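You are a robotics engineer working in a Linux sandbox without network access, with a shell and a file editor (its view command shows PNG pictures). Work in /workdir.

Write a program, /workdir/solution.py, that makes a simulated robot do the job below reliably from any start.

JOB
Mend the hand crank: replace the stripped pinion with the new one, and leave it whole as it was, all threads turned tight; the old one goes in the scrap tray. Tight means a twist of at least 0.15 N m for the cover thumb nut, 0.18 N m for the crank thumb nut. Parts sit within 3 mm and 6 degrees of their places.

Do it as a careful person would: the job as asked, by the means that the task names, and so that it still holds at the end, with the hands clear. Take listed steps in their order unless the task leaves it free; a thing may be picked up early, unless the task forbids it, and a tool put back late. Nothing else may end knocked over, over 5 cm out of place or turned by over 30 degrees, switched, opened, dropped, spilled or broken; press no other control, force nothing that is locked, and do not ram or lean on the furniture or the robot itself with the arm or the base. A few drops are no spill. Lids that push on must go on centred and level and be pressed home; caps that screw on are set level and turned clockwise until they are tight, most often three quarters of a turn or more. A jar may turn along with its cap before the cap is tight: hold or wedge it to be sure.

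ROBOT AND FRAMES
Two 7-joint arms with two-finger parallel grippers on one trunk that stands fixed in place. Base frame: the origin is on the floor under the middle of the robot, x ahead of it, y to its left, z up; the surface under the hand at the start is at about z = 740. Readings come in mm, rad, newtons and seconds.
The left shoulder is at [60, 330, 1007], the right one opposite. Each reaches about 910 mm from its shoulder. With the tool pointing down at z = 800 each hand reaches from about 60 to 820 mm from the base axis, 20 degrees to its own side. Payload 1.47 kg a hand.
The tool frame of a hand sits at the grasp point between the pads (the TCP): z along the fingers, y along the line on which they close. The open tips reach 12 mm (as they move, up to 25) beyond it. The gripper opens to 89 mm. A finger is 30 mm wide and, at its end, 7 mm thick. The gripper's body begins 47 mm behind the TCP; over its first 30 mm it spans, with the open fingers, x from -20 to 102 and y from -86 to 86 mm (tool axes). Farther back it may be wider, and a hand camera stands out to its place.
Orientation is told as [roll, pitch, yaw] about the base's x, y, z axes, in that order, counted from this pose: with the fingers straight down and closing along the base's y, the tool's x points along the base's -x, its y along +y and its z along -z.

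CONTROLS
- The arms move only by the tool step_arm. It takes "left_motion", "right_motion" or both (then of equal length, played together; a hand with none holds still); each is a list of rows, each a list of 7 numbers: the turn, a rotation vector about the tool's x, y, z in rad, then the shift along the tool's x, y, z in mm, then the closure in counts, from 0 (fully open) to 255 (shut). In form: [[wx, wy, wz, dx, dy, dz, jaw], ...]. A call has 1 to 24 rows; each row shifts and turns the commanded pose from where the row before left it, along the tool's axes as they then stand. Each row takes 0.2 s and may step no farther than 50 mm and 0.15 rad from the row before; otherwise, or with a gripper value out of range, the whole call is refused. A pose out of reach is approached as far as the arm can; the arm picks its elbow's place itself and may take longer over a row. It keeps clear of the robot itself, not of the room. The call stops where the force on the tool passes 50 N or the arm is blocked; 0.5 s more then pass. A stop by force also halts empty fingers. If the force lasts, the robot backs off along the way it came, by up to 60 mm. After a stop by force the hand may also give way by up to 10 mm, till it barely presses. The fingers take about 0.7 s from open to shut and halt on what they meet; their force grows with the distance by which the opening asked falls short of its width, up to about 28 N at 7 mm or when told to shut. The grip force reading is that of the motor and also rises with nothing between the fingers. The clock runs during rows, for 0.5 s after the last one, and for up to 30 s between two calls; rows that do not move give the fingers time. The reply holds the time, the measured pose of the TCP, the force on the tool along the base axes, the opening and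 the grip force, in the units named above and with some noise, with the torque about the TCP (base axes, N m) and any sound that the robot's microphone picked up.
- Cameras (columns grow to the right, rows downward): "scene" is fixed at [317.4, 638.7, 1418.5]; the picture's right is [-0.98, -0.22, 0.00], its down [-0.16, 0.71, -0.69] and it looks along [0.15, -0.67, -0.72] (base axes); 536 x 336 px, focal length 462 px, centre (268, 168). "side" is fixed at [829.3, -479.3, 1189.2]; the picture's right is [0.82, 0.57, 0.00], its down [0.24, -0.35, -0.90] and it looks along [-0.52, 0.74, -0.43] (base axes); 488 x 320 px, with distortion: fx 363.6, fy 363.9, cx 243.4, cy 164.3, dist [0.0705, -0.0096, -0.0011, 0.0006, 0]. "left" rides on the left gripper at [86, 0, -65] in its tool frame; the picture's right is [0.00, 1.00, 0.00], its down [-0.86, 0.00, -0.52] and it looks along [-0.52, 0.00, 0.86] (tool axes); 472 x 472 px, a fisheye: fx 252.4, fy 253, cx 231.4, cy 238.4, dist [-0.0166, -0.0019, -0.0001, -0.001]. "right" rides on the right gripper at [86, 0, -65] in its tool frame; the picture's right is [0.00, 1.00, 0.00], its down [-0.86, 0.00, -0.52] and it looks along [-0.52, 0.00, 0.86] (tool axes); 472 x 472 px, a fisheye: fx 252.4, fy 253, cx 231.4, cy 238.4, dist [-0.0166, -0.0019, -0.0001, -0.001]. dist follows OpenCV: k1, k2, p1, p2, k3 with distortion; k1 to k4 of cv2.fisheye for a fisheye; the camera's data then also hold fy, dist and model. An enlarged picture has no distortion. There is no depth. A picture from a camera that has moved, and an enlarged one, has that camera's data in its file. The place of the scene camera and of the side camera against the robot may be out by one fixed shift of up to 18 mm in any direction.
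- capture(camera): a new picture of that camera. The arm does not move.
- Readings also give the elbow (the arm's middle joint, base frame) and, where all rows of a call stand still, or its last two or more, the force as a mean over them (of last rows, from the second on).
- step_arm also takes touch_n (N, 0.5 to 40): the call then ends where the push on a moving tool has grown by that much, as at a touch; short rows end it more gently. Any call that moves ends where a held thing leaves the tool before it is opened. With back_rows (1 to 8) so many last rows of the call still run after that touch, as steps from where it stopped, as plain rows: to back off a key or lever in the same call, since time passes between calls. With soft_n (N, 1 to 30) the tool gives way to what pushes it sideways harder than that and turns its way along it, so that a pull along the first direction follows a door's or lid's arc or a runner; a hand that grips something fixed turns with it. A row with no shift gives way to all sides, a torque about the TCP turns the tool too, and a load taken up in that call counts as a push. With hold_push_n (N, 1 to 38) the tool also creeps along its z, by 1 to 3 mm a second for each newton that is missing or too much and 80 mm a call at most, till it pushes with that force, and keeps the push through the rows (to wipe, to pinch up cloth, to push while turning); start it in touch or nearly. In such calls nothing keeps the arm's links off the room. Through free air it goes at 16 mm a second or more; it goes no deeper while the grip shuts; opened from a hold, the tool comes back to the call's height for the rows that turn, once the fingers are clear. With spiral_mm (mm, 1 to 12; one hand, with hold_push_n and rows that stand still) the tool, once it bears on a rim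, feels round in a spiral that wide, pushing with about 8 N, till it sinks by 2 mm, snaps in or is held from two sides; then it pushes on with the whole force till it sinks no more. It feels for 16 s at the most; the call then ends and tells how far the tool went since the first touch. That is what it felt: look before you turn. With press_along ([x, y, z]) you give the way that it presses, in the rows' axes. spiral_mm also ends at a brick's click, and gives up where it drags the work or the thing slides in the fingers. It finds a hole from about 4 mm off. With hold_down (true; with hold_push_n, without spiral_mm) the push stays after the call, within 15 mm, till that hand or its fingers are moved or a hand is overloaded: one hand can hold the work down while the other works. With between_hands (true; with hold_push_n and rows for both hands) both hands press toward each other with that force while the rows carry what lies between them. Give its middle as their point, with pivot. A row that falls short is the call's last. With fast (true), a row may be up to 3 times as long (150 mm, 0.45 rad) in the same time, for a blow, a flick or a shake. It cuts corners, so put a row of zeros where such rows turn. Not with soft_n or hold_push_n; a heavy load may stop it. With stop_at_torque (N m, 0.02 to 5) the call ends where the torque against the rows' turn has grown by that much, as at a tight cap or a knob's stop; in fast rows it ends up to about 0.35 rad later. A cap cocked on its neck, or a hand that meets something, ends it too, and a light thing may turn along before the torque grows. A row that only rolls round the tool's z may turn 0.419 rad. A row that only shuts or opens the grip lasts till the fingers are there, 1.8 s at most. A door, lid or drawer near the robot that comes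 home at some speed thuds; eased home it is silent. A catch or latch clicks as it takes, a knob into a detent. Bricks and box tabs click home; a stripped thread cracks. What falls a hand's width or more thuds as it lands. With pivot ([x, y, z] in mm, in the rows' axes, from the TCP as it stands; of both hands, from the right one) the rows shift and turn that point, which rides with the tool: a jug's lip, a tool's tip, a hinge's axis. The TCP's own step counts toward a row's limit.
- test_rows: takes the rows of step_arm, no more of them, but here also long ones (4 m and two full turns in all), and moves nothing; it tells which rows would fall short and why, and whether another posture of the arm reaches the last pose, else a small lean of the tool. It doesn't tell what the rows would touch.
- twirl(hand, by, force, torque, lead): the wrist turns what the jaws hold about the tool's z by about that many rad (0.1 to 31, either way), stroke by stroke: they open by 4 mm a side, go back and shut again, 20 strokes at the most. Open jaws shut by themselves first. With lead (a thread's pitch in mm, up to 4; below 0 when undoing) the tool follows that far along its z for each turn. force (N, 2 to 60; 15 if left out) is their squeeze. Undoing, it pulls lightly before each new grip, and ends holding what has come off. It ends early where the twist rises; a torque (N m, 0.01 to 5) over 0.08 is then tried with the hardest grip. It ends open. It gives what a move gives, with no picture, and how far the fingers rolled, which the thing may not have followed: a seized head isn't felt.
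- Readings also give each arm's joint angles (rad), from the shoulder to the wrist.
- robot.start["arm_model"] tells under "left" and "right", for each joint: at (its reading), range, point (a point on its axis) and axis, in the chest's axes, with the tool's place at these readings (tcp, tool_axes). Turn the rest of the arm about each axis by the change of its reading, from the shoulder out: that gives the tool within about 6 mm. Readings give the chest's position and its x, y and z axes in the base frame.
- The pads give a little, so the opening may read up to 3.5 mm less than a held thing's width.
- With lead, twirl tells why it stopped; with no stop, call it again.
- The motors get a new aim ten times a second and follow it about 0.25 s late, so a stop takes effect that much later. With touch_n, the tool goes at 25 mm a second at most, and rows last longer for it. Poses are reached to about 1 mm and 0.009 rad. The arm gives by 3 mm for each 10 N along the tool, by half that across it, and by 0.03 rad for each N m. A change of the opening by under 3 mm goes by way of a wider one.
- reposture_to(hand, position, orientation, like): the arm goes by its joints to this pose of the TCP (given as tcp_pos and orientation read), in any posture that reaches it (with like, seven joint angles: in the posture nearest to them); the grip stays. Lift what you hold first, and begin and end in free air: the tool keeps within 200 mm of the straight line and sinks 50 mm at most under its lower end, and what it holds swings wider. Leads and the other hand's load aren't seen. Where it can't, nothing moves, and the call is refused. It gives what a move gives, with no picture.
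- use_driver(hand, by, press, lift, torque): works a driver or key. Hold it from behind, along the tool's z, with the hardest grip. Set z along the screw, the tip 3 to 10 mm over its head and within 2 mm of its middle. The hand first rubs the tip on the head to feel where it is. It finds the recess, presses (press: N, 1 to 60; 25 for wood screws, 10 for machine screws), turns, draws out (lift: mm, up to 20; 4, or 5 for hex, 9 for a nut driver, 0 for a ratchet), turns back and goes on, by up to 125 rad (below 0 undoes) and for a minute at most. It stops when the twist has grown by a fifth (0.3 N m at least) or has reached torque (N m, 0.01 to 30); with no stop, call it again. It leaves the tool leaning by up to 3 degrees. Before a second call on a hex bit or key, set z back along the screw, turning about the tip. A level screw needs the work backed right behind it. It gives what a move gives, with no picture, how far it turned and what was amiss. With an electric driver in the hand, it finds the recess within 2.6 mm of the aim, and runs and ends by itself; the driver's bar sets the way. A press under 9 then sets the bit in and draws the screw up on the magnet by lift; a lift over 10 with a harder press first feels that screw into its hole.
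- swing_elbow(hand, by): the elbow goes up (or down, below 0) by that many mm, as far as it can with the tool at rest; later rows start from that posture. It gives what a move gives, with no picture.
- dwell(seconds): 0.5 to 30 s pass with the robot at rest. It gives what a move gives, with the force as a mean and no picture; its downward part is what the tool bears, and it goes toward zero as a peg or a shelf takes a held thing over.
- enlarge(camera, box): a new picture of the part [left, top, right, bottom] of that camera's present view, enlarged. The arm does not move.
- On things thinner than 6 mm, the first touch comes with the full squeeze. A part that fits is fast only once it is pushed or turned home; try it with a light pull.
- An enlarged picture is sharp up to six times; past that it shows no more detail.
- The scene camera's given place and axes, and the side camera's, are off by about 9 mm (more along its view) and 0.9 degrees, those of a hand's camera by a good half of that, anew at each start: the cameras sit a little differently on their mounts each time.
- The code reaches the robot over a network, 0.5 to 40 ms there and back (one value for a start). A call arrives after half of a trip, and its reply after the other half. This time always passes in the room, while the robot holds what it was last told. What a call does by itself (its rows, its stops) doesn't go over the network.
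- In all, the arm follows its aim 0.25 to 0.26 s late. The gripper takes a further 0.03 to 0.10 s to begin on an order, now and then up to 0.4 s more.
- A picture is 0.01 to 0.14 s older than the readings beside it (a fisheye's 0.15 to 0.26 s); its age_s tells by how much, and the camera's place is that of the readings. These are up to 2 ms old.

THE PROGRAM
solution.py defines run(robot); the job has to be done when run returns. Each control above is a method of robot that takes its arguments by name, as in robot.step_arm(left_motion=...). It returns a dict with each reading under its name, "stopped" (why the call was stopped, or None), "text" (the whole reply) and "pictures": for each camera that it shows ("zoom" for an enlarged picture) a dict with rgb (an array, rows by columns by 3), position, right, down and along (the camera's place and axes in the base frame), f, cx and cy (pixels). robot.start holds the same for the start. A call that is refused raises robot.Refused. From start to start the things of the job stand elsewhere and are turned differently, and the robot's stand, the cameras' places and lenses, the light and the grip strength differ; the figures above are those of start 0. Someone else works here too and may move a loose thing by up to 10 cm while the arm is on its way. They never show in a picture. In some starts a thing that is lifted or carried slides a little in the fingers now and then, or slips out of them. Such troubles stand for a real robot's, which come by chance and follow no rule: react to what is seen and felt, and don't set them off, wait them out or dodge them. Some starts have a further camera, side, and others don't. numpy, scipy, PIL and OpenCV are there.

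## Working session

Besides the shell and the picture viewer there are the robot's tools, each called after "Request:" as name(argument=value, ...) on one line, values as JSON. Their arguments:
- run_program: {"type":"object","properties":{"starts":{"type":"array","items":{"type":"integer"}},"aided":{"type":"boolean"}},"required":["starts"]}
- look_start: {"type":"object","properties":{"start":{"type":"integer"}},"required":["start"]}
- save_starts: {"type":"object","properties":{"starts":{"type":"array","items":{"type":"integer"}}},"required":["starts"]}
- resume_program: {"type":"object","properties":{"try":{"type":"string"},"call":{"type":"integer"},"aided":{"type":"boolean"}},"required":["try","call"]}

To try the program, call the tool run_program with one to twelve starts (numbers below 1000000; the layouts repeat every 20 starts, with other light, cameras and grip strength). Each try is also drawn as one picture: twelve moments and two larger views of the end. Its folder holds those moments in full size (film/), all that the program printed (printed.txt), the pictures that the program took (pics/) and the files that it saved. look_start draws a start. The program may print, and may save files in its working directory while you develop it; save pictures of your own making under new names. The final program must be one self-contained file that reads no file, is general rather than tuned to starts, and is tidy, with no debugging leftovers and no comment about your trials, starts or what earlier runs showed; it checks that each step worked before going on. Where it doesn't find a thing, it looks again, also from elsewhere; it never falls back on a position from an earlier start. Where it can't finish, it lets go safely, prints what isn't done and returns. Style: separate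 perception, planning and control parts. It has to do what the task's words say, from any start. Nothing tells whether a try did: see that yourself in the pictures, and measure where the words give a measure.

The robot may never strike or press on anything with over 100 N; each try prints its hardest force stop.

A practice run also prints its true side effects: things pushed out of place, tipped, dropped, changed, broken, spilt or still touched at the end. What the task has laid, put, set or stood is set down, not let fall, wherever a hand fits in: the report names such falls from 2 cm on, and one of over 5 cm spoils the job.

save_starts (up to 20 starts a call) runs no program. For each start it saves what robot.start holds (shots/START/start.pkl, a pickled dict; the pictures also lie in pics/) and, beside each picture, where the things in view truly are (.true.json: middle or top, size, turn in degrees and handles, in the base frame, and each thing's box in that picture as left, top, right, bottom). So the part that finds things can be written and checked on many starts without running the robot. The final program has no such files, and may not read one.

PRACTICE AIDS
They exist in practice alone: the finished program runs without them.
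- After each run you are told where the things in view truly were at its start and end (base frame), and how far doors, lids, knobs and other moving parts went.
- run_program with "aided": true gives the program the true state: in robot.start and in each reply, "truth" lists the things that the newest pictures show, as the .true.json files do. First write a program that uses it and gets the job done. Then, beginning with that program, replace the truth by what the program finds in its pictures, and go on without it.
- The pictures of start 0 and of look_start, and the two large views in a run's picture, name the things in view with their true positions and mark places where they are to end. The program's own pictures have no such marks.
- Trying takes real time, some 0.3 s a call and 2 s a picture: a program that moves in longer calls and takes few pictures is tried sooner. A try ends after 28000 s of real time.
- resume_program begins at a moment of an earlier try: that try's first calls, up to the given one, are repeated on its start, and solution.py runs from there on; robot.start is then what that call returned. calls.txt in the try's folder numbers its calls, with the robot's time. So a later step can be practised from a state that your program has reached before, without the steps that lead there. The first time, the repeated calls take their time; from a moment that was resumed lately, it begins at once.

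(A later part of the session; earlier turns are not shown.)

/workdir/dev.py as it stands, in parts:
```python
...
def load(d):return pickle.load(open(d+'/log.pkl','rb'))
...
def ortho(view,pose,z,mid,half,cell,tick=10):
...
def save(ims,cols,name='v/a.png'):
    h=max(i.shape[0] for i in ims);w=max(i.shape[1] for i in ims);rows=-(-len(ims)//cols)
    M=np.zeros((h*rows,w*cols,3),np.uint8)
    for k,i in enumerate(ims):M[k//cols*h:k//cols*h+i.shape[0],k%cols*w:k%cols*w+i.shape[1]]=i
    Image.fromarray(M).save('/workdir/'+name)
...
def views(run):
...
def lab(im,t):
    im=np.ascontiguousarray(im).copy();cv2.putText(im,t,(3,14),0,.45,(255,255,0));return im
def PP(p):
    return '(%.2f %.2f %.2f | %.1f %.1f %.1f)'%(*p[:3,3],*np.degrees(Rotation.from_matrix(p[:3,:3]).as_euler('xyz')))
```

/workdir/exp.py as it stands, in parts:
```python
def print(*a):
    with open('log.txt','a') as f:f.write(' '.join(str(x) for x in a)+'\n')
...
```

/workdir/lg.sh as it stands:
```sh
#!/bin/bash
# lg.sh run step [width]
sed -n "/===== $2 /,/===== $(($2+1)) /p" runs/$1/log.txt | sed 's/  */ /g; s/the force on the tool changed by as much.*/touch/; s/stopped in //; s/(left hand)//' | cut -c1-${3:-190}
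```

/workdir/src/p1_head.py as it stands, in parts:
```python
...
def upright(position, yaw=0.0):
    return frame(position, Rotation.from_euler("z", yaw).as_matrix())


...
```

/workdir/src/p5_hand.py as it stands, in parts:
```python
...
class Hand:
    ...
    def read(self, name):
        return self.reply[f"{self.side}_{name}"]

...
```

```bash
cd /workdir && cat dev.py sv.py t3.py; ls runs; ls runs/017_start5; cat runs/017_start5/printed.txt | head -30; cat start0/pics/000_scene.true.json 2>/dev/null | head -5; ls shots | head; python3 -c "
import json;d=json.load(open('shots/5/pics/000_scene.true.json'));print(json.dumps(d)[:3000])"
```

```text
import glob,pickle
for f in sorted(glob.glob('/workdir/src/p[1-4]_*.py')): exec(compile(open(f).read(),f,'exec'))
from PIL import Image
DOWN=np.diag([-1.,1,-1])
def load(d):return pickle.load(open(d+'/log.pkl','rb'))
def tool_of(p):return frame(p['tcp'],Rotation.from_euler('xyz',p['ori']).as_matrix()@DOWN)
def mk(p,mount=np.eye(4)):return View(p,mount,(tool_of(p),p['width']))
def T(L,name):
    for p in L:
        for t in p['truth'] or []:
            if t['name']==name:return t
def draw(view,edges,pose,scale=2,img=None,col=(255,0,255)):
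    im=cv2.resize(np.ascontiguousarray(view.picture['rgb']),None,fx=scale,fy=scale,interpolation=cv2.INTER_CUBIC) if img is None else img
    P=apply(pose,edges.points);u=edges.facing(pose,view.camera[:3,3])&view.shows(P)
    for q in view.project(P[u]):cv2.circle(im,tuple(np.round((q*scale-.5)*8).astype(int)),int(8*max(1,scale*.6)),col,-1,cv2.LINE_AA,3)
    return im
def ortho(view,pose,z,mid,half,cell,tick=10):
    g=level_grid([*mid,z],int(half/cell),cell);g=g[::-1]
    im=np.clip(np.exp(view.sample(view.project(apply(pose,g))))-20,0,255)
    im=(255*(im/255)**.7).astype(np.uint8).copy();n=len(g)
    for k in range(-200,200,tick):
        c=int(round((k-g[0,0,0])/cell));r=int(round((g[0,0,1]-k)/cell))
        if 0<=c<n:cv2.putText(im,str(k),(c-8,12),0,.35,(0,255,255))
        if 0<=r<n:cv2.putText(im,str(k),(0,r+3),0,.35,(0,255,255))
        for k2 in range(-200,200,tick):
            r=int(round((g[0,0,1]-k2)/cell))
            if 0<=c<n and 0<=r<n:cv2.drawMarker(im,(c,r),(255,0,0),0,5)
    return im
def save(ims,cols,name='v/a.png'):
    h=max(i.shape[0] for i in ims);w=max(i.shape[1] for i in ims);rows=-(-len(ims)//cols)
    M=np.zeros((h*rows,w*cols,3),np.uint8)
    for k,i in enumerate(ims):M[k//cols*h:k//cols*h+i.shape[0],k%cols*w:k%cols*w+i.shape[1]]=i
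    Image.fromarray(M).save('/workdir/'+name)
np.set_printoptions(precision=2,suppress=True,linewidth=200)

def views(run):
    out={}
    with open('/workdir/runs/%s/views.pkl'%run,'rb') as f:
        while True:
            try:d=pickle.load(f)
            except EOFError:break
            d['picture']['rgb']=cv2.imdecode(d['picture']['rgb'],1)
            v=View(d['picture'],d['mount'],d['hand'],d['opening']);v.d=d;v.run=run;v.tag='/'.join(x.split(':')[0] for x in d['stack']);v.step=d['step'];out[d['id']]=v
    return out
def lab(im,t):
    im=np.ascontiguousarray(im).copy();cv2.putText(im,t,(3,14),0,.45,(255,255,0));return im
def PP(p):
    return '(%.2f %.2f %.2f | %.1f %.1f %.1f)'%(*p[:3,3],*np.degrees(Rotation.from_matrix(p[:3,:3]).as_euler('xyz')))
import sys
exec(open('/workdir/dev.py').read())
V=views(sys.argv[1]);ids=eval(sys.argv[2]);sc=float(sys.argv[4]) if len(sys.argv)>4 else .67
save([lab(cv2.resize(V[i].picture['rgb'],None,fx=sc,fy=sc,interpolation=cv2.INTER_AREA),'%d s%d %s'%(i,V[i].step,V[i].tag.split('/')[-1])) for i in ids if i in V],int(sys.argv[3]))
exec(open('dev.py').read())
import time
from scipy.sparse import lil_matrix
clear=lambda u,v,z:(u>0)|(np.abs(v)>20)
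G={'gold':outline(hull(ring(36.3),ring(13,48)),48,2,line=True,weight=2).where(clear),
 'cover':outline(hull(ring(41.5),ring(18,48)),48,2).where(lambda u,v,z:((u>52)|(u<25))&clear(u,v,z)),
 'plate_end':outline(box(-44,85,-50,50),16,3).where(lambda u,v,z:u>84),
 'plate_side':outline(box(-44,85,-50,50),16,3).where(lambda u,v,z:(np.abs(v)>49.9)),
 'plate_back':outline(box(-44,85,-50,50),16,3).where(lambda u,v,z:(u<-43.9)&(np.abs(v)>25)),
 'cn':circle(11.8,61).shifted(46,41,0)+circle(11.8,61).shifted(46,-41,0),
 'ch':circle(3.3,61,1).shifted(46,41,0)+circle(3.3,61,1).shifted(46,-41,0),
 'kn':circle(12.8,90),'kh':circle(4.3,90,1),'ax':circle(3.3,88,1)}
names=list(G);prm={k:np.zeros(4) for k in G}   # dr,dz,du,dv(sym)
def shaped(k,p):
    e=G[k];n=np.cross(e.tangents,[0,0,1])
    P=e.points+p[0]*n+[p[2],0,p[1]]
    if k in('cn','ch'):P=P+np.sign(e.points[:,1:2])*[0,p[3],0]
    if k in('gold','cover'):P=P+(e.points[:,:1]/48).clip(0,1)*n*p[3]
    return P
def model():
    E=None
    for k in names:
        e=G[k];e=Edges(shaped(k,prm[k]),e.tangents,e.walls,e.lines,e.weights);E=e if E is None else E+e
    return E
S=[]
for d in sorted(glob.glob('runs/013*')):
    L=load(d);t=T(L,'crank thumb nut');g=upright([*t['centre'][:2],752],np.radians(t['yaw']))
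    vs=[mk(p) for p in L if p['tag']=='cal'];ps=[];o=[];E=model()
    for v in vs:
        p,s=max((search(v,E,g@frame([0,0,dz]),14,np.radians([-2,0,2])) for dz in(-6,0,6)),key=lambda r:r[1]);p,q=refine(v,E,p,(X,Y,Z,YAW));p,q=refine(v,E,p,range(6));ps.append(p);o+=[s,q]
    m,p,q=calibrate(vs,ps,E)
    print(d,np.array(o),'mount',m[:3,3],np.degrees(Rotation.from_matrix(m[:3,:3]).as_rotvec()),'pose',p[:3,3]-g[:3,3],np.degrees(yaw_of(p)-yaw_of(g)).round(2),round(q,2))
    S.append([vs,m,p,g])
for it in range(3):
    M=[]
    for s,(vs,m,p,g) in enumerate(S):
        for v in vs:
            v.mount=m
            for k in names:
                e=G[k];P=shaped(k,prm[k]);mt=match_edges(v,Edges(P,e.tangents,e.walls,e.lines,e.weights),p,[1.,.6,.5][it])
                if mt:M.append((s,v,k,mt,cKDTree(P).query(mt.points)[1]))
    n=len(S)*10
    def res(x):
        ms=[S[s][1]@twist(x[s*10:s*10+6]*[1,1,1,.005,.005,.005]) for s in range(len(S))]
        ps=[upright(S[s][2][:3,3]+x[s*10+6:s*10+9],yaw_of(S[s][2])+.02*x[s*10+9]) for s in range(len(S))]
        Ps={k:shaped(k,prm[k]+x[n+4*i:n+4*i+4]) for i,k in enumerate(names)}
        r=[]
        for s,v,k,mt,ix in M:
            v.mount=ms[s];mt.points=Ps[k][ix];r.append(mt.misses(v,ps[s]))
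        res.out=ms,ps,r
        pk=prm['kh']+x[n+4*names.index('kh'):][:4]
        return np.concatenate(r+[.02*x,[30*pk[1],30*pk[2]]])
    x=np.zeros(n+4*len(names))
    for k in range(4):
        r=res(x);w=1/np.sqrt(1+(r/.15)**2);w[-2:]=1
        J=np.column_stack([(res(x+1e-3*np.eye(len(x))[i])-r)/1e-3 for i in range(len(x))]) if k==0 else J
        x-=np.linalg.lstsq(J*w[:,None],r*w,rcond=None)[0]
    res(x);ms,ps,r=res.out
    for s in range(len(S)):S[s][1],S[s][2]=ms[s],ps[s]
    for i,k in enumerate(names):prm[k]+=x[n+4*i:n+4*i+4]
for k in names:print(k,prm[k],'mad',np.median(np.abs(np.concatenate([q for q,mm in zip(r,M) if mm[2]==k]))).round(2))
for vs,m,p,g in S:print('mount',m[:3,3],np.degrees(Rotation.from_matrix(m[:3,:3]).as_rotvec()),'pose',p[:3,3]-g[:3,3],np.degrees(yaw_of(p)-yaw_of(g)).round(2))
pickle.dump({d:(s[1],s[2]) for d,s in zip(sorted(glob.glob('runs/013*')),S)},open('cal.pkl','wb'))
002_start0
003_start0
004_start0
005_start0
006_start0
007_start0
008_start0
009_start0
010_start1
010_start2
010_start3
010_start4
010_start5
010_start6
011_start1
012_start1
013_start11
013_start13
013_start15
013_start2
013_start3
013_start4
013_start5
013_start6
013_start7
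013_start9
014_start4
015_start2
015_start3
015_start4
015_start7
016_start1
016_start19
016_start4
017_start1
017_start13
017_start19
017_start2
017_start3
017_start4
017_start5
017_start9
calls.txt
ck0.pkl
ck1.pkl
ck2.pkl
ck3.pkl
ck4.pkl
ck5.pkl
ck6.pkl
ck7.pkl
film
film.png
log.txt
pics
printed.txt
solution.py
views.pkl
Stopped: the new pinion doesn't go on. Not done: putting on the new pinion; putting on the gear cover; putting on the cover thumb nut; putting on the cover thumb nut; putting on the crank arm; putting on the crank thumb nut; checking the crank.
0
1
10
11
12
13
14
15
16
17
{"time_s": 0.0, "things": [{"name": "hand crank body", "centre": [540.0, 149.0, 796.0], "size": [168.0, 100.0, 88.0], "yaw": -122.0, "tilt": 0, "foot_top_z": [752.0, 840.0], "box": [299, 152, 356, 221]}, {"name": "new pinion", "centre": [421.0, -69.0, 760.0], "size": [24.0, 24.0, 16.0], "yaw": 14.0, "tilt": 0, "foot_top_z": [752.0, 768.0], "box": [347, 284, 363, 300]}, {"name": "gear cover", "centre": [534.0, 139.0, 793.0], "size": [109.0, 99.0, 34.0], "yaw": -122.0, "tilt": 0, "foot_top_z": [776.0, 810.0], "box": [306, 159, 354, 206]}, {"name": "crank arm", "centre": [554.0, 171.0, 843.0], "size": [114.0, 26.0, 63.0], "yaw": -122.0, "tilt": 0, "foot_top_z": [812.0, 875.0], "box": [318, 122, 336, 180]}, {"name": "cover thumb nut", "centre": [482.0, 132.0, 806.0], "size": [25.0, 25.0, 14.0], "yaw": -122.0, "tilt": 0, "foot_top_z": [799.0, 813.0], "box": [304, 184, 317, 196]}, {"name": "cover thumb nut", "centre": [551.0, 89.0, 806.0], "size": [25.0, 25.0, 14.0], "yaw": -122.0, "tilt": 0, "foot_top_z": [799.0, 813.0], "box": [344, 181, 357, 193]}, {"name": "crank thumb nut", "centre": [541.0, 149.0, 835.0], "size": [27.0, 27.0, 14.0], "yaw": -122.0, "tilt": 0, "foot_top_z": [828.0, 842.0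], "box": [322, 155, 335, 168]}, {"name": "scrap", "top": [365.0, 70.0, 756.0], "size": [104.0, 74.0], "yaw": 148.0}, {"name": "scrap tray", "centre": [365.0, 70.0, 763.0], "size": [110.0, 80.0, 22.0], "yaw": 148.0, "tilt": 0, "foot_top_z": [752.0, 774.0], "box": [254, 231, 315, 276]}, {"name": "hand crank board", "centre": [475.0, 140.0, 755.0], "size": [800.0, 310.0, 31.0], "yaw": -90.0, "tilt": 0, "foot_top_z": [740.0, 771.0], "box": [150, 81, 501, 336]}, {"name": "hand crank leaflet", "centre": [767.0, 193.0, 873.0], "size": [420.0, 193.0, 265.0], "yaw": -93.0, "tilt": 0, "foot_top_z": [740.0, 1005.0], "box": [299, 0, 456, 211]}, {"name": "blue shorts", "centre": [646.0, -395.0, 771.0], "corners": [[577.0, -473.0, 754.0], [758.0, -463.0, 760.0], [710.0, -321.0, 751.0], [592.0, -300.0, 782.0]], "top_z": 826.0}, {"name": "grey mending basket", "centre": [660.0, -394.0, 770.0], "size": [250.0, 210.0, 60.0], "yaw": -90.0, "tilt": 0, "foot_top_z": [740.0, 800.0], "box": [496, 322, 528, 336]}]}
```

View /workdir/start0/pics/000_scene.png

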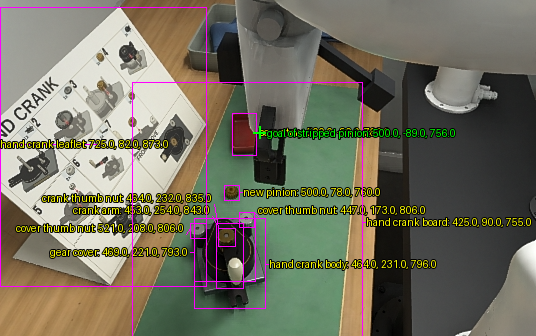

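```bash
cd /workdir && python3 - <<'E'
exec(open('dev.py').read())
for r in ['017_start5','017_start2']:
    V=views(r)
    for i,v in V.items():
        if i>10:print(r,i,v.step,v.tag,v.picture['rgb'].shape,'f%.0f'%v.picture['f'],PP(v.hand),'%.1f'%v.opening, v.d['part'])
E
./lg.sh 017_start5 7 | head -70
```

```text
017_start5 11 1 unscrew/reach_for/measure_crank (472, 472, 3) f281 (614.40 147.10 899.30 | 0.0 -0.2 -169.3) 88.8 None
017_start5 12 1 unscrew/reach_for/spot (472, 472, 3) f1240 (541.50 150.40 857.50 | 0.3 0.0 -167.2) 37.8 None
017_start5 13 1 park/set_down/check_hold (472, 472, 3) f1363 (452.80 235.60 782.80 | 0.0 -0.1 139.7) 26.2 crank thumb nut
017_start5 14 2 take/reach_for/measure_crank (472, 472, 3) f248 (574.20 201.90 912.40 | -0.1 0.0 -122.2) 35.4 None
017_start5 15 2 take/reach_for/spot (472, 472, 3) f345 (534.40 139.10 838.60 | -0.1 0.0 -122.2) 36.7 None
017_start5 16 2 take/spot (472, 472, 3) f345 (534.50 139.10 838.60 | -0.1 0.0 -122.2) 26.1 None
017_start5 17 2 park/set_down/check_hold (472, 472, 3) f347 (528.20 279.50 779.20 | -0.1 -0.1 -122.2) 26.1 crank arm
017_start5 18 3 unscrew/reach_for/measure_crank (472, 472, 3) f290 (615.50 137.80 893.90 | 0.1 0.1 -175.0) 34.4 None
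017_start5 19 3 unscrew/reach_for/spot (472, 472, 3) f1313 (550.60 88.80 828.80 | 0.1 -0.2 178.0) 35.2 None
017_start5 20 3 park/set_down/check_hold (472, 472, 3) f1363 (473.50 -5.70 783.90 | 0.1 0.2 164.2) 24.8 cover thumb nut
017_start5 21 4 unscrew/reach_for/measure_crank (472, 472, 3) f290 (614.80 140.40 895.70 | 0.1 0.1 -173.9) 33.4 None
017_start5 22 4 unscrew/reach_for/spot (472, 472, 3) f1302 (482.10 132.80 828.40 | -0.2 0.0 177.8) 35.5 None
017_start5 23 4 park/set_down/check_hold (472, 472, 3) f1361 (391.90 191.10 784.00 | 0.1 0.0 134.6) 24.7 cover thumb nut
017_start5 24 5 take/reach_for/measure_crank (472, 472, 3) f110 (574.80 205.70 892.30 | -0.1 0.0 -122.2) 33.7 None
017_start5 25 5 take/reach_for/spot (472, 472, 3) f346 (540.40 150.50 826.20 | -0.1 0.0 -122.2) 44.3 None
017_start5 26 5 take/spot (472, 472, 3) f346 (540.40 150.50 826.20 | 0.0 0.0 -122.2) 34.2 None
017_start5 27 5 park/set_down/check_hold (472, 472, 3) f349 (493.40 452.30 804.10 | 0.0 0.0 -77.3) 34.2 gear cover
017_start5 28 6 take/reach_for/measure_crank (472, 472, 3) f110 (575.80 206.10 890.50 | 0.0 0.0 -122.3) 42.5 None
017_start5 29 6 take/reach_for/spot (472, 472, 3) f1319 (512.80 103.80 806.50 | 0.0 0.0 -122.3) 34.3 None
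017_start5 30 6 take/spot (472, 472, 3) f1319 (512.40 104.10 806.40 | -0.1 0.0 -122.3) 23.5 None
017_start5 31 6 scrap/find_tray (472, 472, 3) f252 (299.80 126.70 897.10 | -0.2 0.1 -40.4) 23.5 stripped pinion
017_start5 32 6 scrap/set_down/check_hold (472, 472, 3) f1319 (360.20 65.00 786.10 | 0.0 -0.1 -121.7) 23.5 stripped pinion
017_start5 33 7 fit/take/reach_for/find/spot (472, 472, 3) f828 (464.70 5.50 838.00 | 0.1 -0.1 -120.0) 32.5 None
017_start5 34 7 fit/take/reach_for/find/strays/survey (472, 472, 3) f252 (440.70 -27.10 1006.60 | -0.1 0.0 0.0) 32.5 None
017_start5 35 7 fit/take/reach_for/find/strays/survey (472, 472, 3) f252 (439.40 310.40 1004.00 | -0.1 0.0 -0.0) 32.5 None
017_start5 36 7 fit/take/reach_for/find/spot (472, 472, 3) f721 (338.30 -70.70 838.60 | -0.1 0.0 -0.0) 32.5 None
017_start5 37 7 fit/take/reach_for/spot (472, 472, 3) f1321 (417.20 -73.70 780.10 | -0.1 0.0 -125.9) 34.9 None
017_start5 38 7 fit/take/spot (472, 472, 3) f1321 (417.10 -73.70 780.10 | -0.1 0.0 -125.9) 24.0 None
017_start5 39 7 fit/slide_on/measure_crank (472, 472, 3) f110 (574.60 200.30 888.50 | 0.1 0.0 -122.2) 24.0 new pinion
017_start5 40 7 fit/slide_on/check_hold (472, 472, 3) f1324 (514.40 116.30 860.00 | -0.2 0.0 117.6) 24.0 new pinion
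017_start5 41 7 fit/slide_on/measure_crank (472, 472, 3) f110 (574.70 203.70 891.20 | -0.1 -0.1 -122.3) 24.0 new pinion
017_start5 42 7 fit/slide_on/check_hold (472, 472, 3) f1317 (512.70 115.60 860.60 | -0.1 0.3 117.8) 24.0 new pinion
017_start5 43 7 fit/slide_on/measure_crank (472, 472, 3) f110 (575.40 204.10 890.20 | -0.2 0.0 -122.0) 24.0 new pinion
017_start5 44 7 fit/slide_on/check_hold (472, 472, 3) f1322 (514.50 113.90 860.80 | 0.1 0.1 117.8) 24.0 new pinion
017_start5 45 7 fit/slide_on/measure_crank (472, 472, 3) f110 (575.10 203.90 893.10 | -0.1 0.0 -121.8) 24.0 new pinion
017_start5 46 7 fit/slide_on/check_hold (472, 472, 3) f1317 (512.20 116.10 861.70 | -0.2 0.0 118.1) 24.0 new pinion
017_start2 11 1 unscrew/reach_for/measure_crank (472, 472, 3) f280 (570.80 218.70 900.40 | -0.1 -0.1 -163.6) 88.8 None
017_start2 12 1 unscrew/reach_for/spot (472, 472, 3) f1363 (497.40 215.60 858.40 | -0.1 0.1 -159.5) 37.4 None
017_start2 13 1 park/set_down/check_hold (472, 472, 3) f1377 (402.30 281.30 782.80 | -0.3 0.0 135.0) 26.4 crank thumb nut
017_start2 14 2 take/reach_for/measure_crank (472, 472, 3) f275 (525.00 272.80 911.90 | -0.2 -0.1 -114.0) 35.3 None
017_start2 15 2 take/reach_for/spot (472, 472, 3) f361 (492.20 204.00 837.70 | 0.2 0.1 -114.3) 37.0 None
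017_start2 16 2 take/spot (472, 472, 3) f361 (492.30 204.00 837.70 | 0.2 0.1 -114.3) 25.8 None
017_start2 17 2 park/set_down/check_hold (472, 472, 3) f362 (478.30 348.10 777.40 | 0.2 0.0 -114.3) 25.8 crank arm
017_start2 18 3 unscrew/reach_for/measure_crank (472, 472, 3) f286 (572.80 210.00 891.80 | 0.0 0.0 -169.9) 34.5 None
017_start2 19 3 unscrew/reach_for/spot (472, 472, 3) f1382 (515.90 156.10 828.80 | 0.0 -0.1 -174.6) 35.2 None
017_start2 20 3 park/set_down/check_hold (472, 472, 3) f1377 (483.10 58.30 784.50 | -0.1 0.3 120.1) 24.7 cover thumb nut
017_start2 21 4 unscrew/reach_for/measure_crank (472, 472, 3) f287 (574.10 211.20 893.90 | -0.3 -0.1 -169.2) 33.5 None
017_start2 22 4 unscrew/reach_for/spot (472, 472, 3) f1384 (441.10 189.50 829.40 | -0.1 -0.1 -174.5) 35.6 None
017_start2 23 4 park/set_down/check_hold (472, 472, 3) f1377 (361.90 197.10 784.00 | -0.1 0.2 129.6) 24.4 cover thumb nut
017_start2 24 5 take/reach_for/measure_crank (472, 472, 3) f155 (524.70 273.20 893.40 | -0.1 0.1 -114.2) 33.6 None
017_start2 25 5 take/reach_for/spot (472, 472, 3) f380 (497.50 214.10 826.30 | -0.1 0.1 -114.2) 44.9 None
017_start2 26 5 take/spot (472, 472, 3) f379 (497.40 214.10 826.20 | -0.2 0.1 -114.1) 33.8 None
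017_start2 27 5 park/set_down/check_hold (472, 472, 3) f387 (343.80 -140.50 804.10 | -0.2 0.1 -69.2) 33.8 gear cover
017_start2 28 6 take/reach_for/measure_crank (472, 472, 3) f242 (525.00 271.50 894.10 | 0.1 0.0 -114.4) 42.4 None
017_start2 29 6 take/reach_for/spot (472, 472, 3) f1348 (476.40 166.10 806.80 | 0.1 0.0 -114.4) 34.2 None
017_start2 30 6 take/spot (472, 472, 3) f1348 (476.00 166.30 806.60 | 0.0 0.0 -113.9) 23.5 None
017_start2 31 6 scrap/find_tray (472, 472, 3) f252 (421.70 -33.80 898.40 | -0.1 0.0 -45.0) 23.5 stripped pinion
017_start2 32 6 scrap/set_down/check_hold (472, 472, 3) f1350 (477.40 -96.00 785.40 | 0.1 -0.2 -170.4) 23.5 stripped pinion
017_start2 33 7 fit/take/reach_for/find/spot (472, 472, 3) f823 (473.30 62.10 837.10 | 0.0 0.0 -179.9) 32.8 None
017_start2 34 7 fit/take/reach_for/find/strays/survey (472, 472, 3) f252 (392.20 -79.70 1007.30 | -0.1 0.0 0.1) 32.8 None
017_start2 35 7 fit/take/reach_for/find/strays/survey (472, 472, 3) f252 (390.90 260.00 1006.00 | -0.1 0.0 0.1) 32.8 None
017_start2 36 7 fit/take/reach_for/find/spot (472, 472, 3) f786 (302.40 62.40 838.50 | -0.1 0.0 0.1) 32.8 None
017_start2 37 7 fit/take/reach_for/find/strays/survey (472, 472, 3) f252 (388.10 -79.40 1006.90 | -0.1 0.0 0.1) 32.8 None
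017_start2 38 7 fit/take/reach_for/find/strays/survey (472, 472, 3) f252 (389.40 260.10 1006.90 | 0.0 0.0 -0.0) 32.8 None
017_start2 39 7 fit/take/reach_for/find/spot (472, 472, 3) f755 (299.00 62.80 839.80 | 0.0 0.0 0.0) 32.8 None
 429.5 #263 ===== 7 putting on the new pinion cpu 20
 429.5 #263 > fit new pinion
 429.5 #263 > take new pinion
 429.5 #263 > reach_for new pinion -2.12
 429.5 #263 > find new pinion
 429.5 #263 < grasp left new pinion 35.60 -2.12 = (417.5 -73.3 780.6 | 0.0 0.0 -120.0)
 430.6 #264 . l rows3 [465.2, 5.1, 838.1] [0.002, 0.002, 1.047] F [0.3, 0.3, -0.1] Tz 0.01 w 32.5 j [ 0.76 0.33 -0.09 -1.45] 
 430.6 #264 > spot PINION (420.0 -69.0 750.1 | 0.0 0.0 0.0) 10 0.20
 431.6 #266 < search v33 (420.0 -69.0 750.1 | 0.0 0.0 0.0) 10 = [(420.5 -68.5 750.1 | 0.0 0.0 -5.7) 0.31]
 431.6 #266 < refine v33 (420.5 -68.5 750.1 | 0.0 0.0 -5.7) [0 1 5] = [(420.6 -68.2 750.1 | 0.0 0.0 -5.8) 0.17]
 431.6 #266 > strays new pinion
 431.6 #266 > survey 
 435.4 #267 . l rows15 [440.7, -26.8, 1006.1] [0.002, 0.0, -3.138] F [0.5, 0.5, 0.0] Tz -0.05 w 32.5 j [ 0.96 0.16 -0.23 0.73] 
 438.7 #270 . l rows9 [439.0, 310.7, 1003.6] [0.005, 0.0, -3.142] F [0.6, -0.5, 0.3] Tz 0.02 w 32.5 j [ 0.75 -0.4 -0.61 0.26] 
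 439.7 #272 < survey = [v34 v35]
 439.7 #272 < strays = [(420.3 -69.0 750.1 | 0.0 0.0 0.0)]
 439.7 #272 < grasp left new pinion 35.60 -0.00 = (425.0 -69.0 780.6 | 0.0 0.0 0.0)
 443.0 #273 . l rows11 [338.4, -71.4, 838.5] [0.0, 0.0, -3.14] F [-0.3, 0.3, -0.5] Tz 0.03 w 32.5 j [ 1.13 0.24 -0.17 0.92] 
 443.0 #273 > spot PINION (420.3 -69.0 750.1 | 0.0 0.0 0.0) 12.80 3.14
 444.0 #275 < search v36 (420.3 -69.0 750.1 | 0.0 0.0 0.0) 12.80 = [(420.8 -69.0 750.1 | 0.0 0.0 -5.7) 0.29]
 444.0 #275 < refine v36 (420.8 -69.0 750.1 | 0.0 0.0 -5.7) [0 1 5] = [(420.7 -69.2 750.1 | 0.0 0.0 -5.9) 0.31]
 444.0 #275 < spot = (420.7 -69.2 750.1 | 0.0 0.0 -5.9)
 444.0 #275 < grasp left new pinion 34.60 -2.12 = (417.8 -73.2 780.6 | 0.0 0.0 -125.9)
 445.4 #276 . l rows1 [338.3, -70.7, 838.6] [0.002, 0.0, -3.142] F [-0.9, 0.6, -0.6] Tz 0.02 w 34.9 j [ 1.13 0.24 -0.17 0.92] 
 449.2 #277 . l rows16 [416.0, -72.1, 806.4] [0.002, 0.0, 0.942] F [-0.3, 0.6, -0.3] Tz -0.02 w 34.9 j [ 0.74 0.44 0.12 -1.3 ] 
 450.4 #278 . l rows3 {'touch_n': 4.0} [417.4, -72.9, 789.4] [0.002, 0.0, 0.944] F [-0.7, -0.1, 0.7] Tz 0.01 w 34.9 j [ 0.74 0.48 0.12 -1.3 ] 
 451.5 #279 . l rows3 {'touch_n': 4.0} [417.4, -73.4, 780.2] [0.002, 0.0, 0.946] F [-0.2, 0.4, 0.6] Tz 0.04 w 34.9 j [ 0.74 0.49 0.12 -1.29] 
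 451.5 #279 > spot PINION (420.7 -69.2 750.1 | 0.0 0.0 -5.9) 3 0.06
 452.5 #281 < search v37 (420.7 -69.2 750.1 | 0.0 0.0 -5.9) 3 [-0.03 0 = [(421.2 -68.2 750.1 | 0.0 0.0 -5.9) 0.20]
 452.5 #281 < refine v37 (421.2 -68.2 750.1 | 0.0 0.0 -5.9) [0 1 5] = [(421.6 -68.7 750.1 | 0.0 0.0 -7.5) 0.32]
 452.5 #281 < spot = (421.6 -68.7 750.1 | 0.0 0.0 -7.5)
 452.5 #281 < reach_for = (420.7 -69.2 750.1 | 0.0 0.0 -5.9)
 453.6 #282 . l rows1 [417.1, -73.7, 780.1] [0.002, 0.0, 0.944] F [-0.8, -0.5, 0.1] Tz -0.02 w 24.0 j [ 0.74 0.49 0.12 -1.29] 
 453.6 #282 > spot PINION (420.7 -69.2 750.1 | 0.0 0.0 -5.9) 3 0.15
 454.6 #284 < search v38 (420.7 -69.2 750.1 | 0.0 0.0 -5.9) 3 = [(420.7 -68.2 750.1 | 0.0 0.0 -5.9) 0.16]
 454.6 #284 < refine v38 (420.7 -68.2 750.1 | 0.0 0.0 -5.9) [0 1 5] = [(420.9 -68.8 750.1 | 0.0 0.0 -7.0) 0.35]
 454.6 #284 < spot = (420.9 -68.8 750.1 | 0.0 0.0 -7.0)
 454.6 #284 > lift new pinion (420.7 -69.2 750.1 | 0.0 0.0 -5.9)
 455.7 #285 . l rows2 {'touch_n': 15} [416.5, -74.0, 790.7] [0.002, 0.0, 0.944] F [-0.7, 0.7, 0.2] Tz -0.01 w 24.0 j [ 0.73 0.47 0.12 -1.29] 
 455.7 #285 > slide_on -2.13 16
 455.7 #285 > measure_crank -2.13
 456.8 #286 . l rows3 [417.2, -72.4, 882.6] [0.003, 0.0, 0.944] F [0.1, 0.7, -0.4] Tz 0.0 w 24.0 j [ 0.71 0.32 0.15 -1.31] 
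 458.9 #287 . l rows8 [574.7, 200.3, 888.2] [-0.002, 0.002, 1.007] F [0.6, -0.1, -0.8] Tz 0.0 w 24.0 j [ 0.28 0.28 -0.04 -1.9 ] 
 459.9 #289 < search v39 (540.5 149.9 750.1 | 0.0 0.0 -122.2) 14 = [(540.5 150.9 750.1 | 0.0 0.0 -122.2) 0.59]
 459.9 #289 < refine v39 (540.5 149.9 750.1 | 0.0 0.0 -122.2) [0 1 5] = [(541.5 149.4 750.1 | 0.0 0.0 -122.2) 0.64]
 459.9 #289 < refine v39 (540.5 150.9 750.1 | 0.0 0.0 -122.2) [0 1 5] = [(540.1 150.3 750.1 | 0.0 0.0 -122.1) 0.60]
 465.6 #290 . l rows24 [525.0, 135.1, 882.8] [0.004, 0.004, -1.927] F [-0.5, 0.2, -0.2] Tz 0.0 w 24.0 j [ 0.74 0.22 -0.35 1.55] 
 467.4 #291 . l rows6 [514.4, 116.1, 880.8] [0.004, 0.002, -1.087] F [-0.2, 0.4, -0.7] Tz 0.0 w 24.0 j [ 0.89 0.23 -0.47 2.4 ] 
 468.2 #292 . l rows1 [514.3, 116.5, 859.6] [0.004, 0.002, -1.089] F [-0.3, 0.2, -0.6] Tz 0.0 w 24.0 j [ 0.88 0.26 -0.46 2.39] 
 468.2 #292 > check_hold 
 469.2 #294 < refine v40 (516.9 111.1 830.0 | 0.1 0.1 -122.4) [0 1 2 4 = [(513.0 118.9 838.0 | 0.2 0.0 -122.2) 0.71]
 469.2 #294 < check_hold = [(2.9 0.1 -22.0 | 0.0 -0.2 120.2) 0.71]
 471.1 #295 . l rows4 {'touch_n': 4.0} [513.5, 114.7, 828.1] [0.004, 0.002, -1.089] F [0.6, 0.7, -0.7] Tz 0.02 w 24.0 j [ 0.87 0.32 -0.44 2.36] 
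 472.1 #296 . l rows2 {'touch_n': 4.0} [512.8, 114.0, 826.5] [0.004, 0.0, -1.089] F [0.4, 0.0, -0.8] Tz 0.04 w 24.0 j [ 0.87 0.33 -0.44 2.36] 
 473.0 #297 . l rows2 {'touch_n': 4.0} [513.1, 113.8, 825.4] [0.004, 0.0, -1.089] F [-0.3, -0.4, -0.2] Tz 0.0 w 24.0 j [ 0.87 0.33 -0.44 2.36] 
 476.7 #298 . l rows22 {'touch_n': 5.0} [512.4, 114.7, 812.9] [0.005, 0.0, -1.089] F [-1.1, 0.0, 0.7] Tz 0.03 w 24.0 j [ 0.86 0.35 -0.43 2.35] STOP row 16 : touch
 478.2 #299 . l rows5 {'touch_n': 15} [513.2, 114.7, 832.7] [0.004, 0.0, -1.089] F [-1.0, -0.2, -0.9] Tz 0.01 w 24.0 j [ 0.87 0.31 -0.44 2.37] 
 478.2 #299 > measure_crank -2.13
 479.1 #300 . l rows2 [511.4, 115.9, 881.6] [0.004, 0.002, -1.089] F [0.2, 0.2, -0.7] Tz 0.01 w 24.0 j [ 0.88 0.22 -0.46 2.41] 
 484.5 #301 . l rows24 [562.4, 186.8, 889.5] [0.003, 0.002, 1.846] F [0.4, -0.1, 0.9] Tz 0.0 w 24.0 j [ 0.37 0.26 -0.1 -1.04] 
 486.2 #302 . l rows6 [574.4, 203.5, 890.8] [0.004, 0.004, 1.014] F [-0.1, 0.0, 0.0] Tz 0.01 w 24.0 j [ 0.3 0.28 -0.06 -1.9 ] 
 487.2 #304 < search v41 (541.5 149.4 750.1 | 0.0 0.0 -122.2) 14 = [(540.5 150.4 750.1 | 0.0 0.0 -122.2) 0.60]
 487.2 #304 < refine v41 (541.5 149.4 750.1 | 0.0 0.0 -122.2) [0 1 5] = [(541.3 149.6 750.1 | 0.0 0.0 -122.3) 0.72]
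 487.2 #304 < refine v41 (540.5 150.4 750.1 | 0.0 0.0 -122.2) [0 1 5] = [(541.3 149.6 750.1 | 0.0 0.0 -122.3) 0.72]
 492.9 #305 . l rows24 [525.7, 133.4, 884.6] [0.005, -0.007, -1.918] F [0.4, -0.2, 0.1] Tz -0.03 w 24.0 j [ 0.76 0.22 -0.38 1.54] 
 494.6 #306 . l rows6 [513.0, 114.7, 882.4] [0.002, -0.005, -1.084] F [0.0, 0.0, -1.1] Tz 0.02 w 24.0 j [ 0.86 0.22 -0.44 2.41] 
 495.3 #307 . l rows1 [512.8, 115.6, 861.0] [0.002, -0.005, -1.086] F [0.8, 0.0, 0.4] Tz -0.03 w 24.0 j [ 0.85 0.25 -0.43 2.4 ] 
 495.3 #307 > check_hold 
 496.3 #309 < refine v42 (515.2 110.3 830.7 | 0.2 -0.1 -122.3) [0 1 2 4 = [(511.2 118.0 838.8 | 0.4 -0.2 -122.0) 0.72]
 496.3 #309 < check_hold = [(2.9 0.2 -21.7 | 0.1 -0.2 120.3) 0.72]
```

```bash
cd /workdir && python3 sv.py 017_start5 "[33,36,37,38,40,29]" 3 1.1
```

```text
(no output)
```

View /workdir/v/a.png

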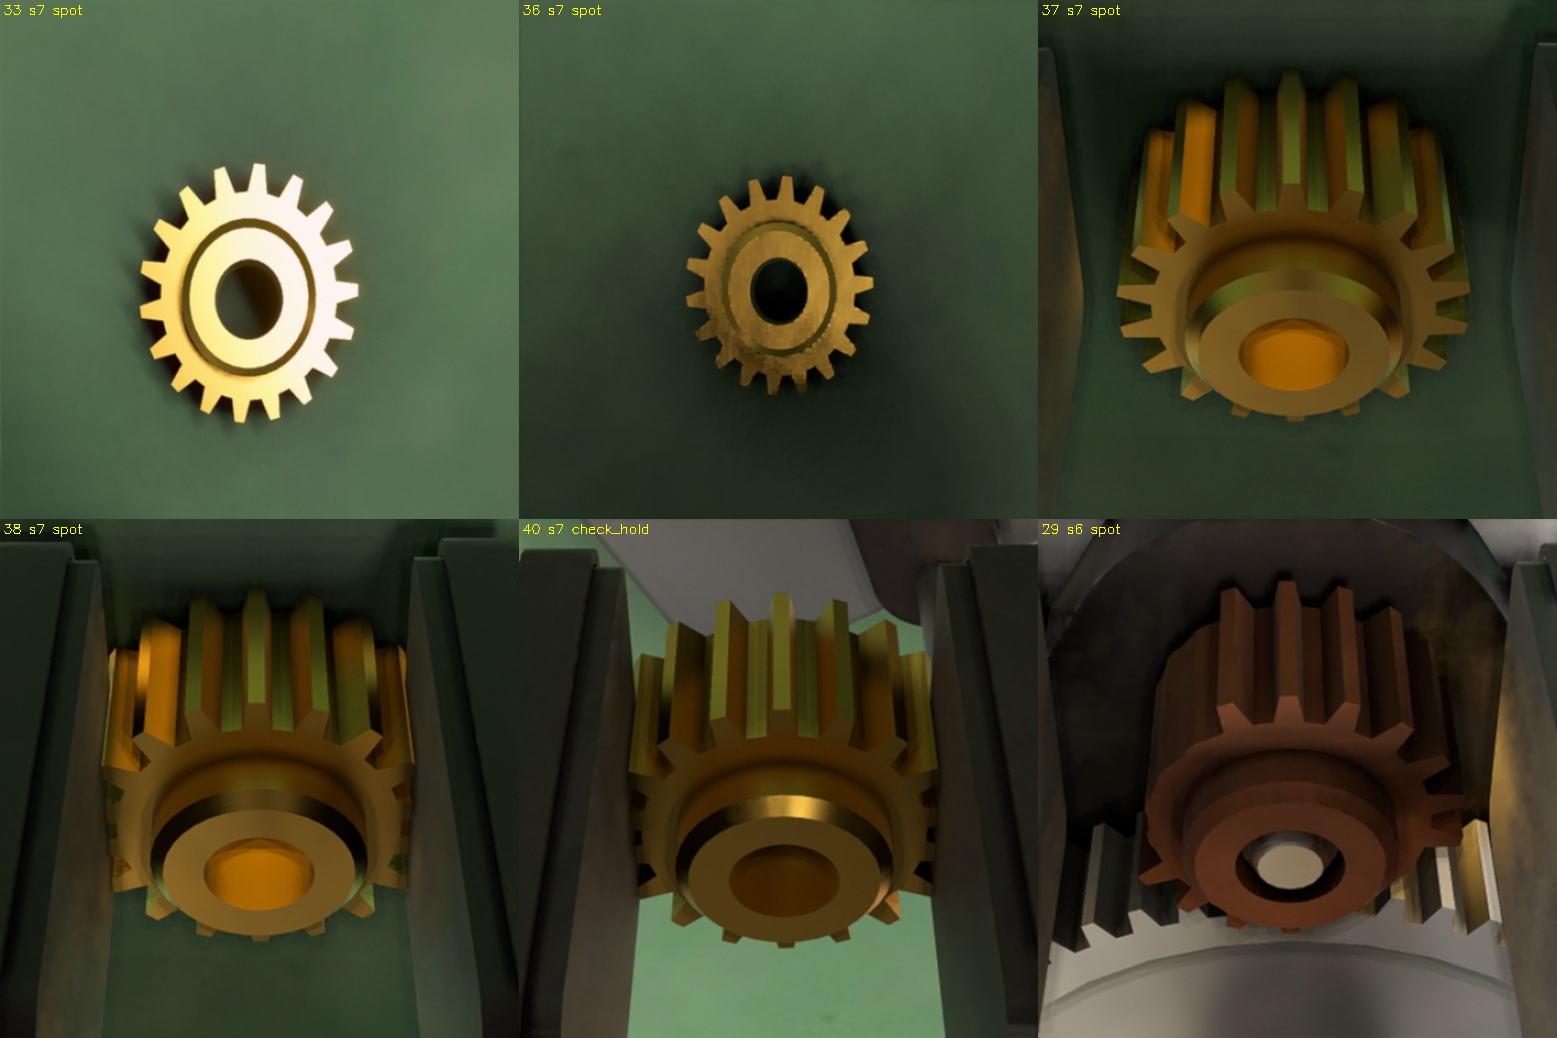

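```bash
cd /workdir && python3 - <<'E'
exec(open('dev.py').read())
V=views('017_start5')
p=upright([420.7,-69.0,750.1],np.radians(-5.9))
ims=[]
for i,z in ((33,12),(37,12),(37,16),(33,16),(37,0),(37,15)):
    ims.append(lab(ortho(V[i],p,z,(0,0),15,.06,5),'      %d z%g'%(i,z)))
save(ims,3)
E
```

```text
(no output)
```

View /workdir/v/a.png

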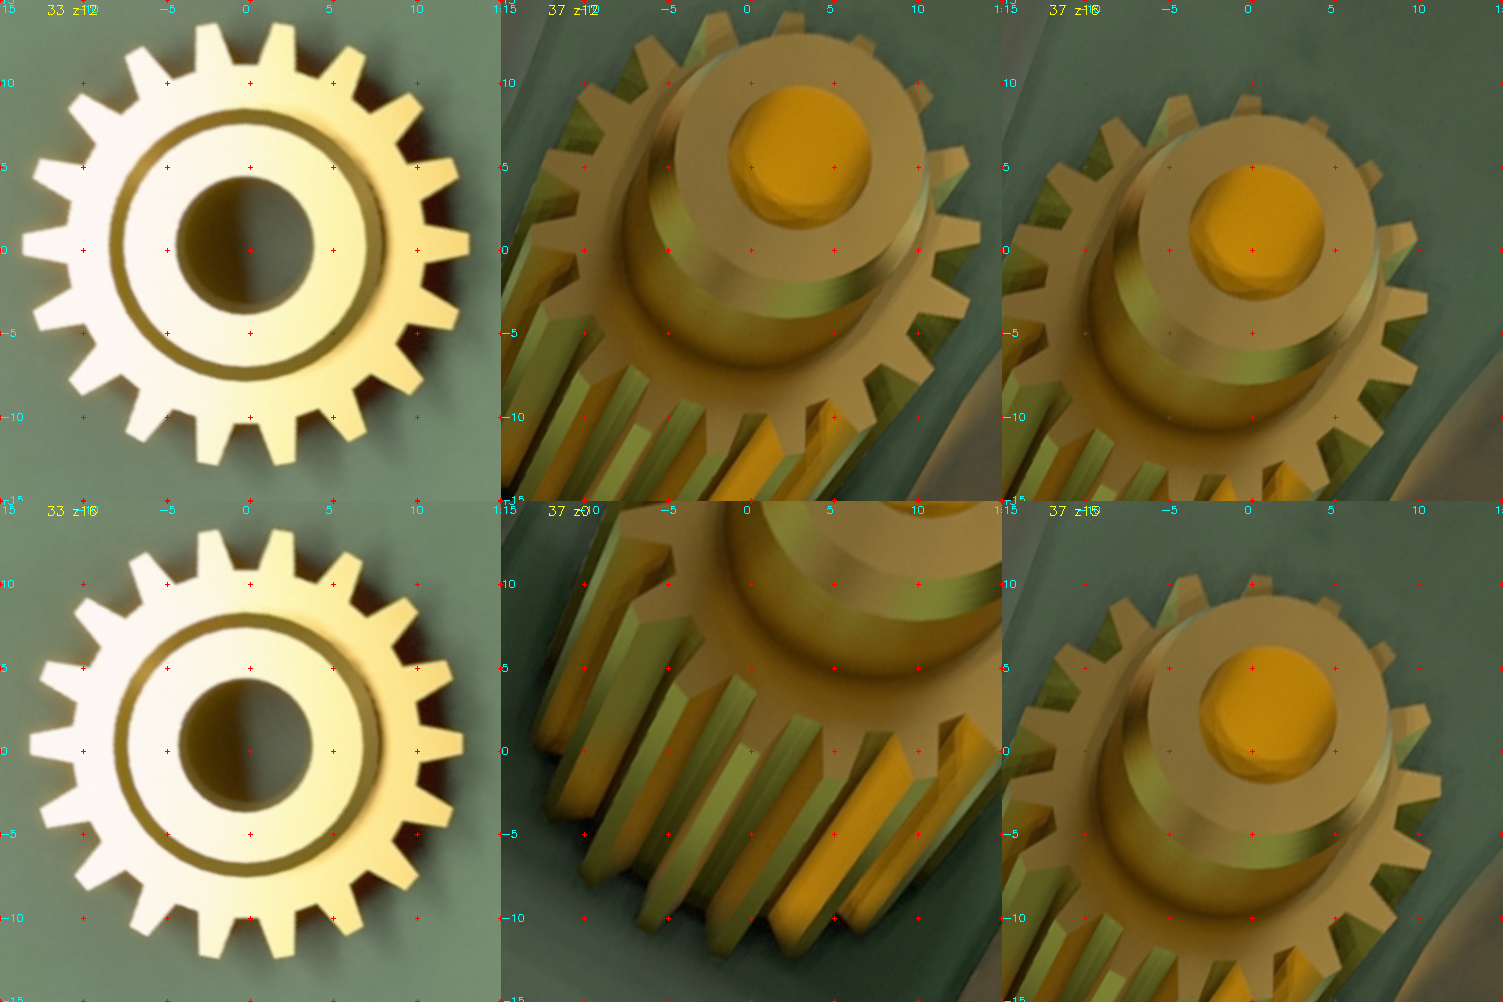

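```bash
cd /workdir && python3 - <<'E'
exec(open('dev.py').read())
ims=[]
for r,ids in (('017_start5',(12,13,19,20)),('017_start2',(12,13,19,20)),('017_start9',(12,13,19,20))):
    V=views(r)
    ims+=[lab(cv2.resize(V[i].picture['rgb'],None,fx=.82,fy=.82,interpolation=cv2.INTER_AREA),r+' %d'%i) for i in ids]
save(ims,4)
E
```

```text
(no output)
```

View /workdir/v/a.png

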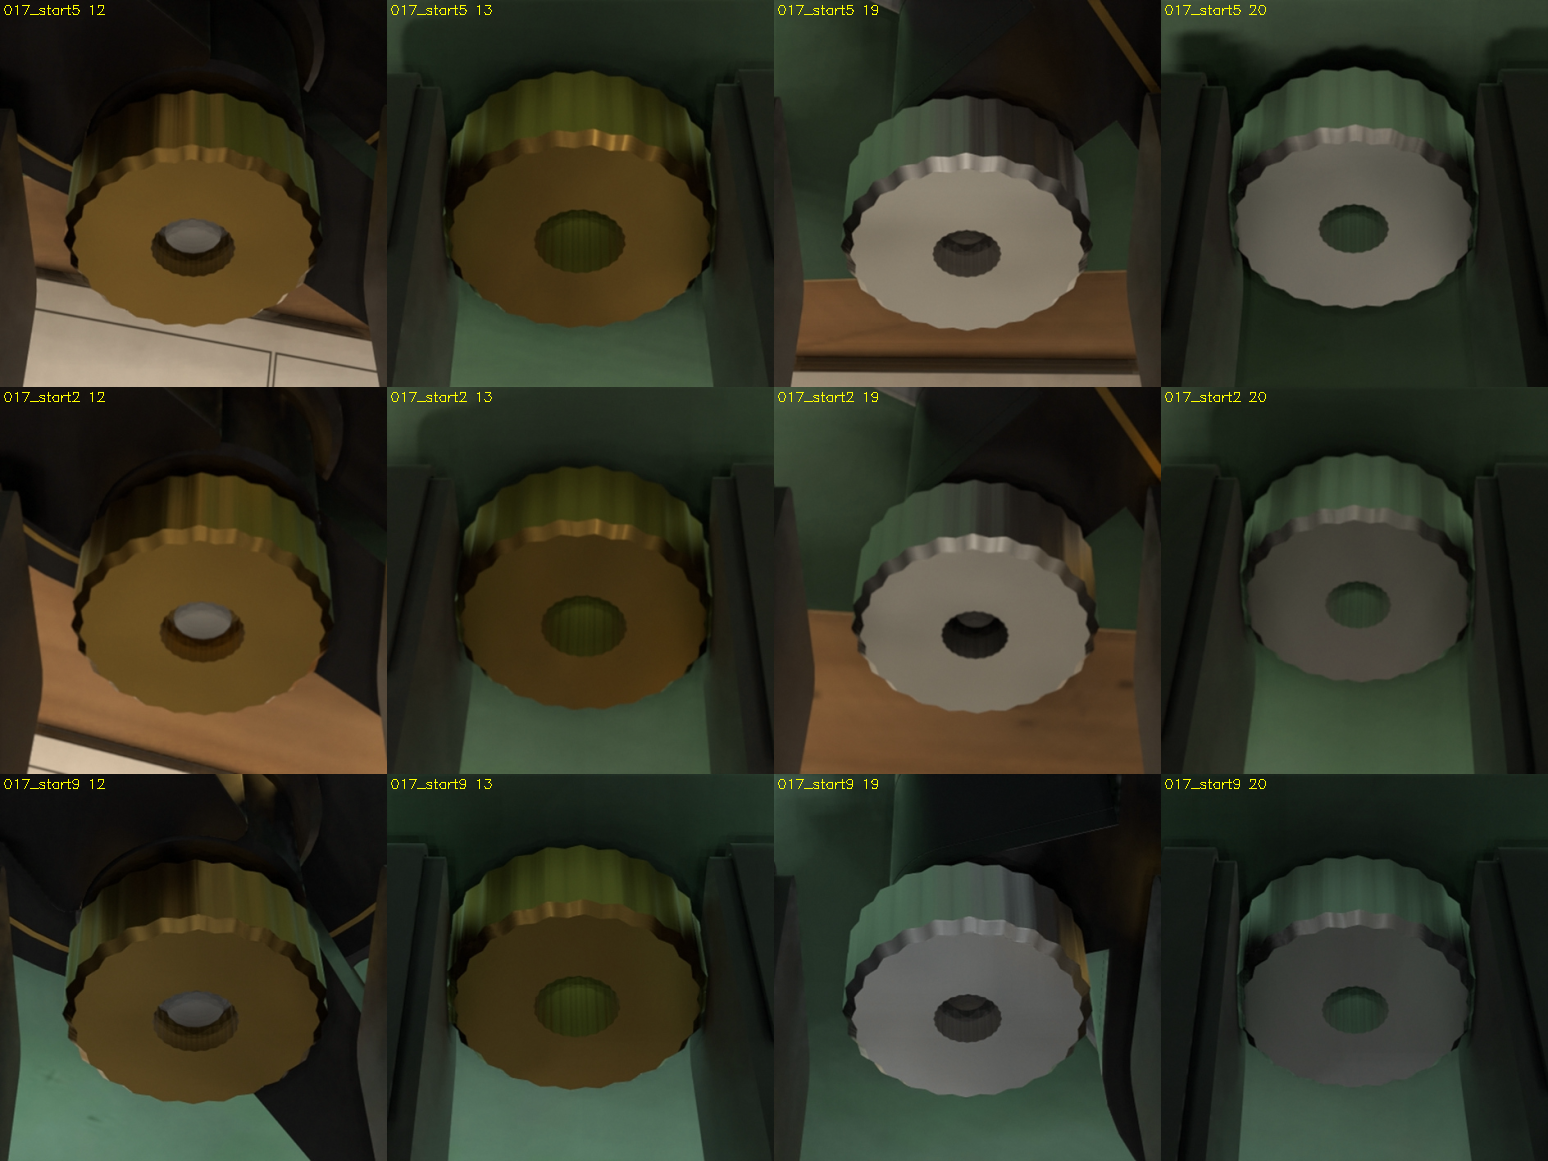

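```bash
cd /workdir && python3 - <<'E'
exec(open('dev.py').read())
ims=[]
g=lambda im:(255*(im/255.)**.6).astype(np.uint8)
for r,ids in (('017_start5',(15,17,25,27)),('017_start2',(15,17,25,27)),('017_start9',(15,17,25,27))):
    V=views(r)
    ims+=[lab(cv2.resize(g(V[i].picture['rgb']),None,fx=.82,fy=.82,interpolation=cv2.INTER_AREA),r+' %d'%i) for i in ids]
save(ims,4)
E
```

```text
(no output)
```

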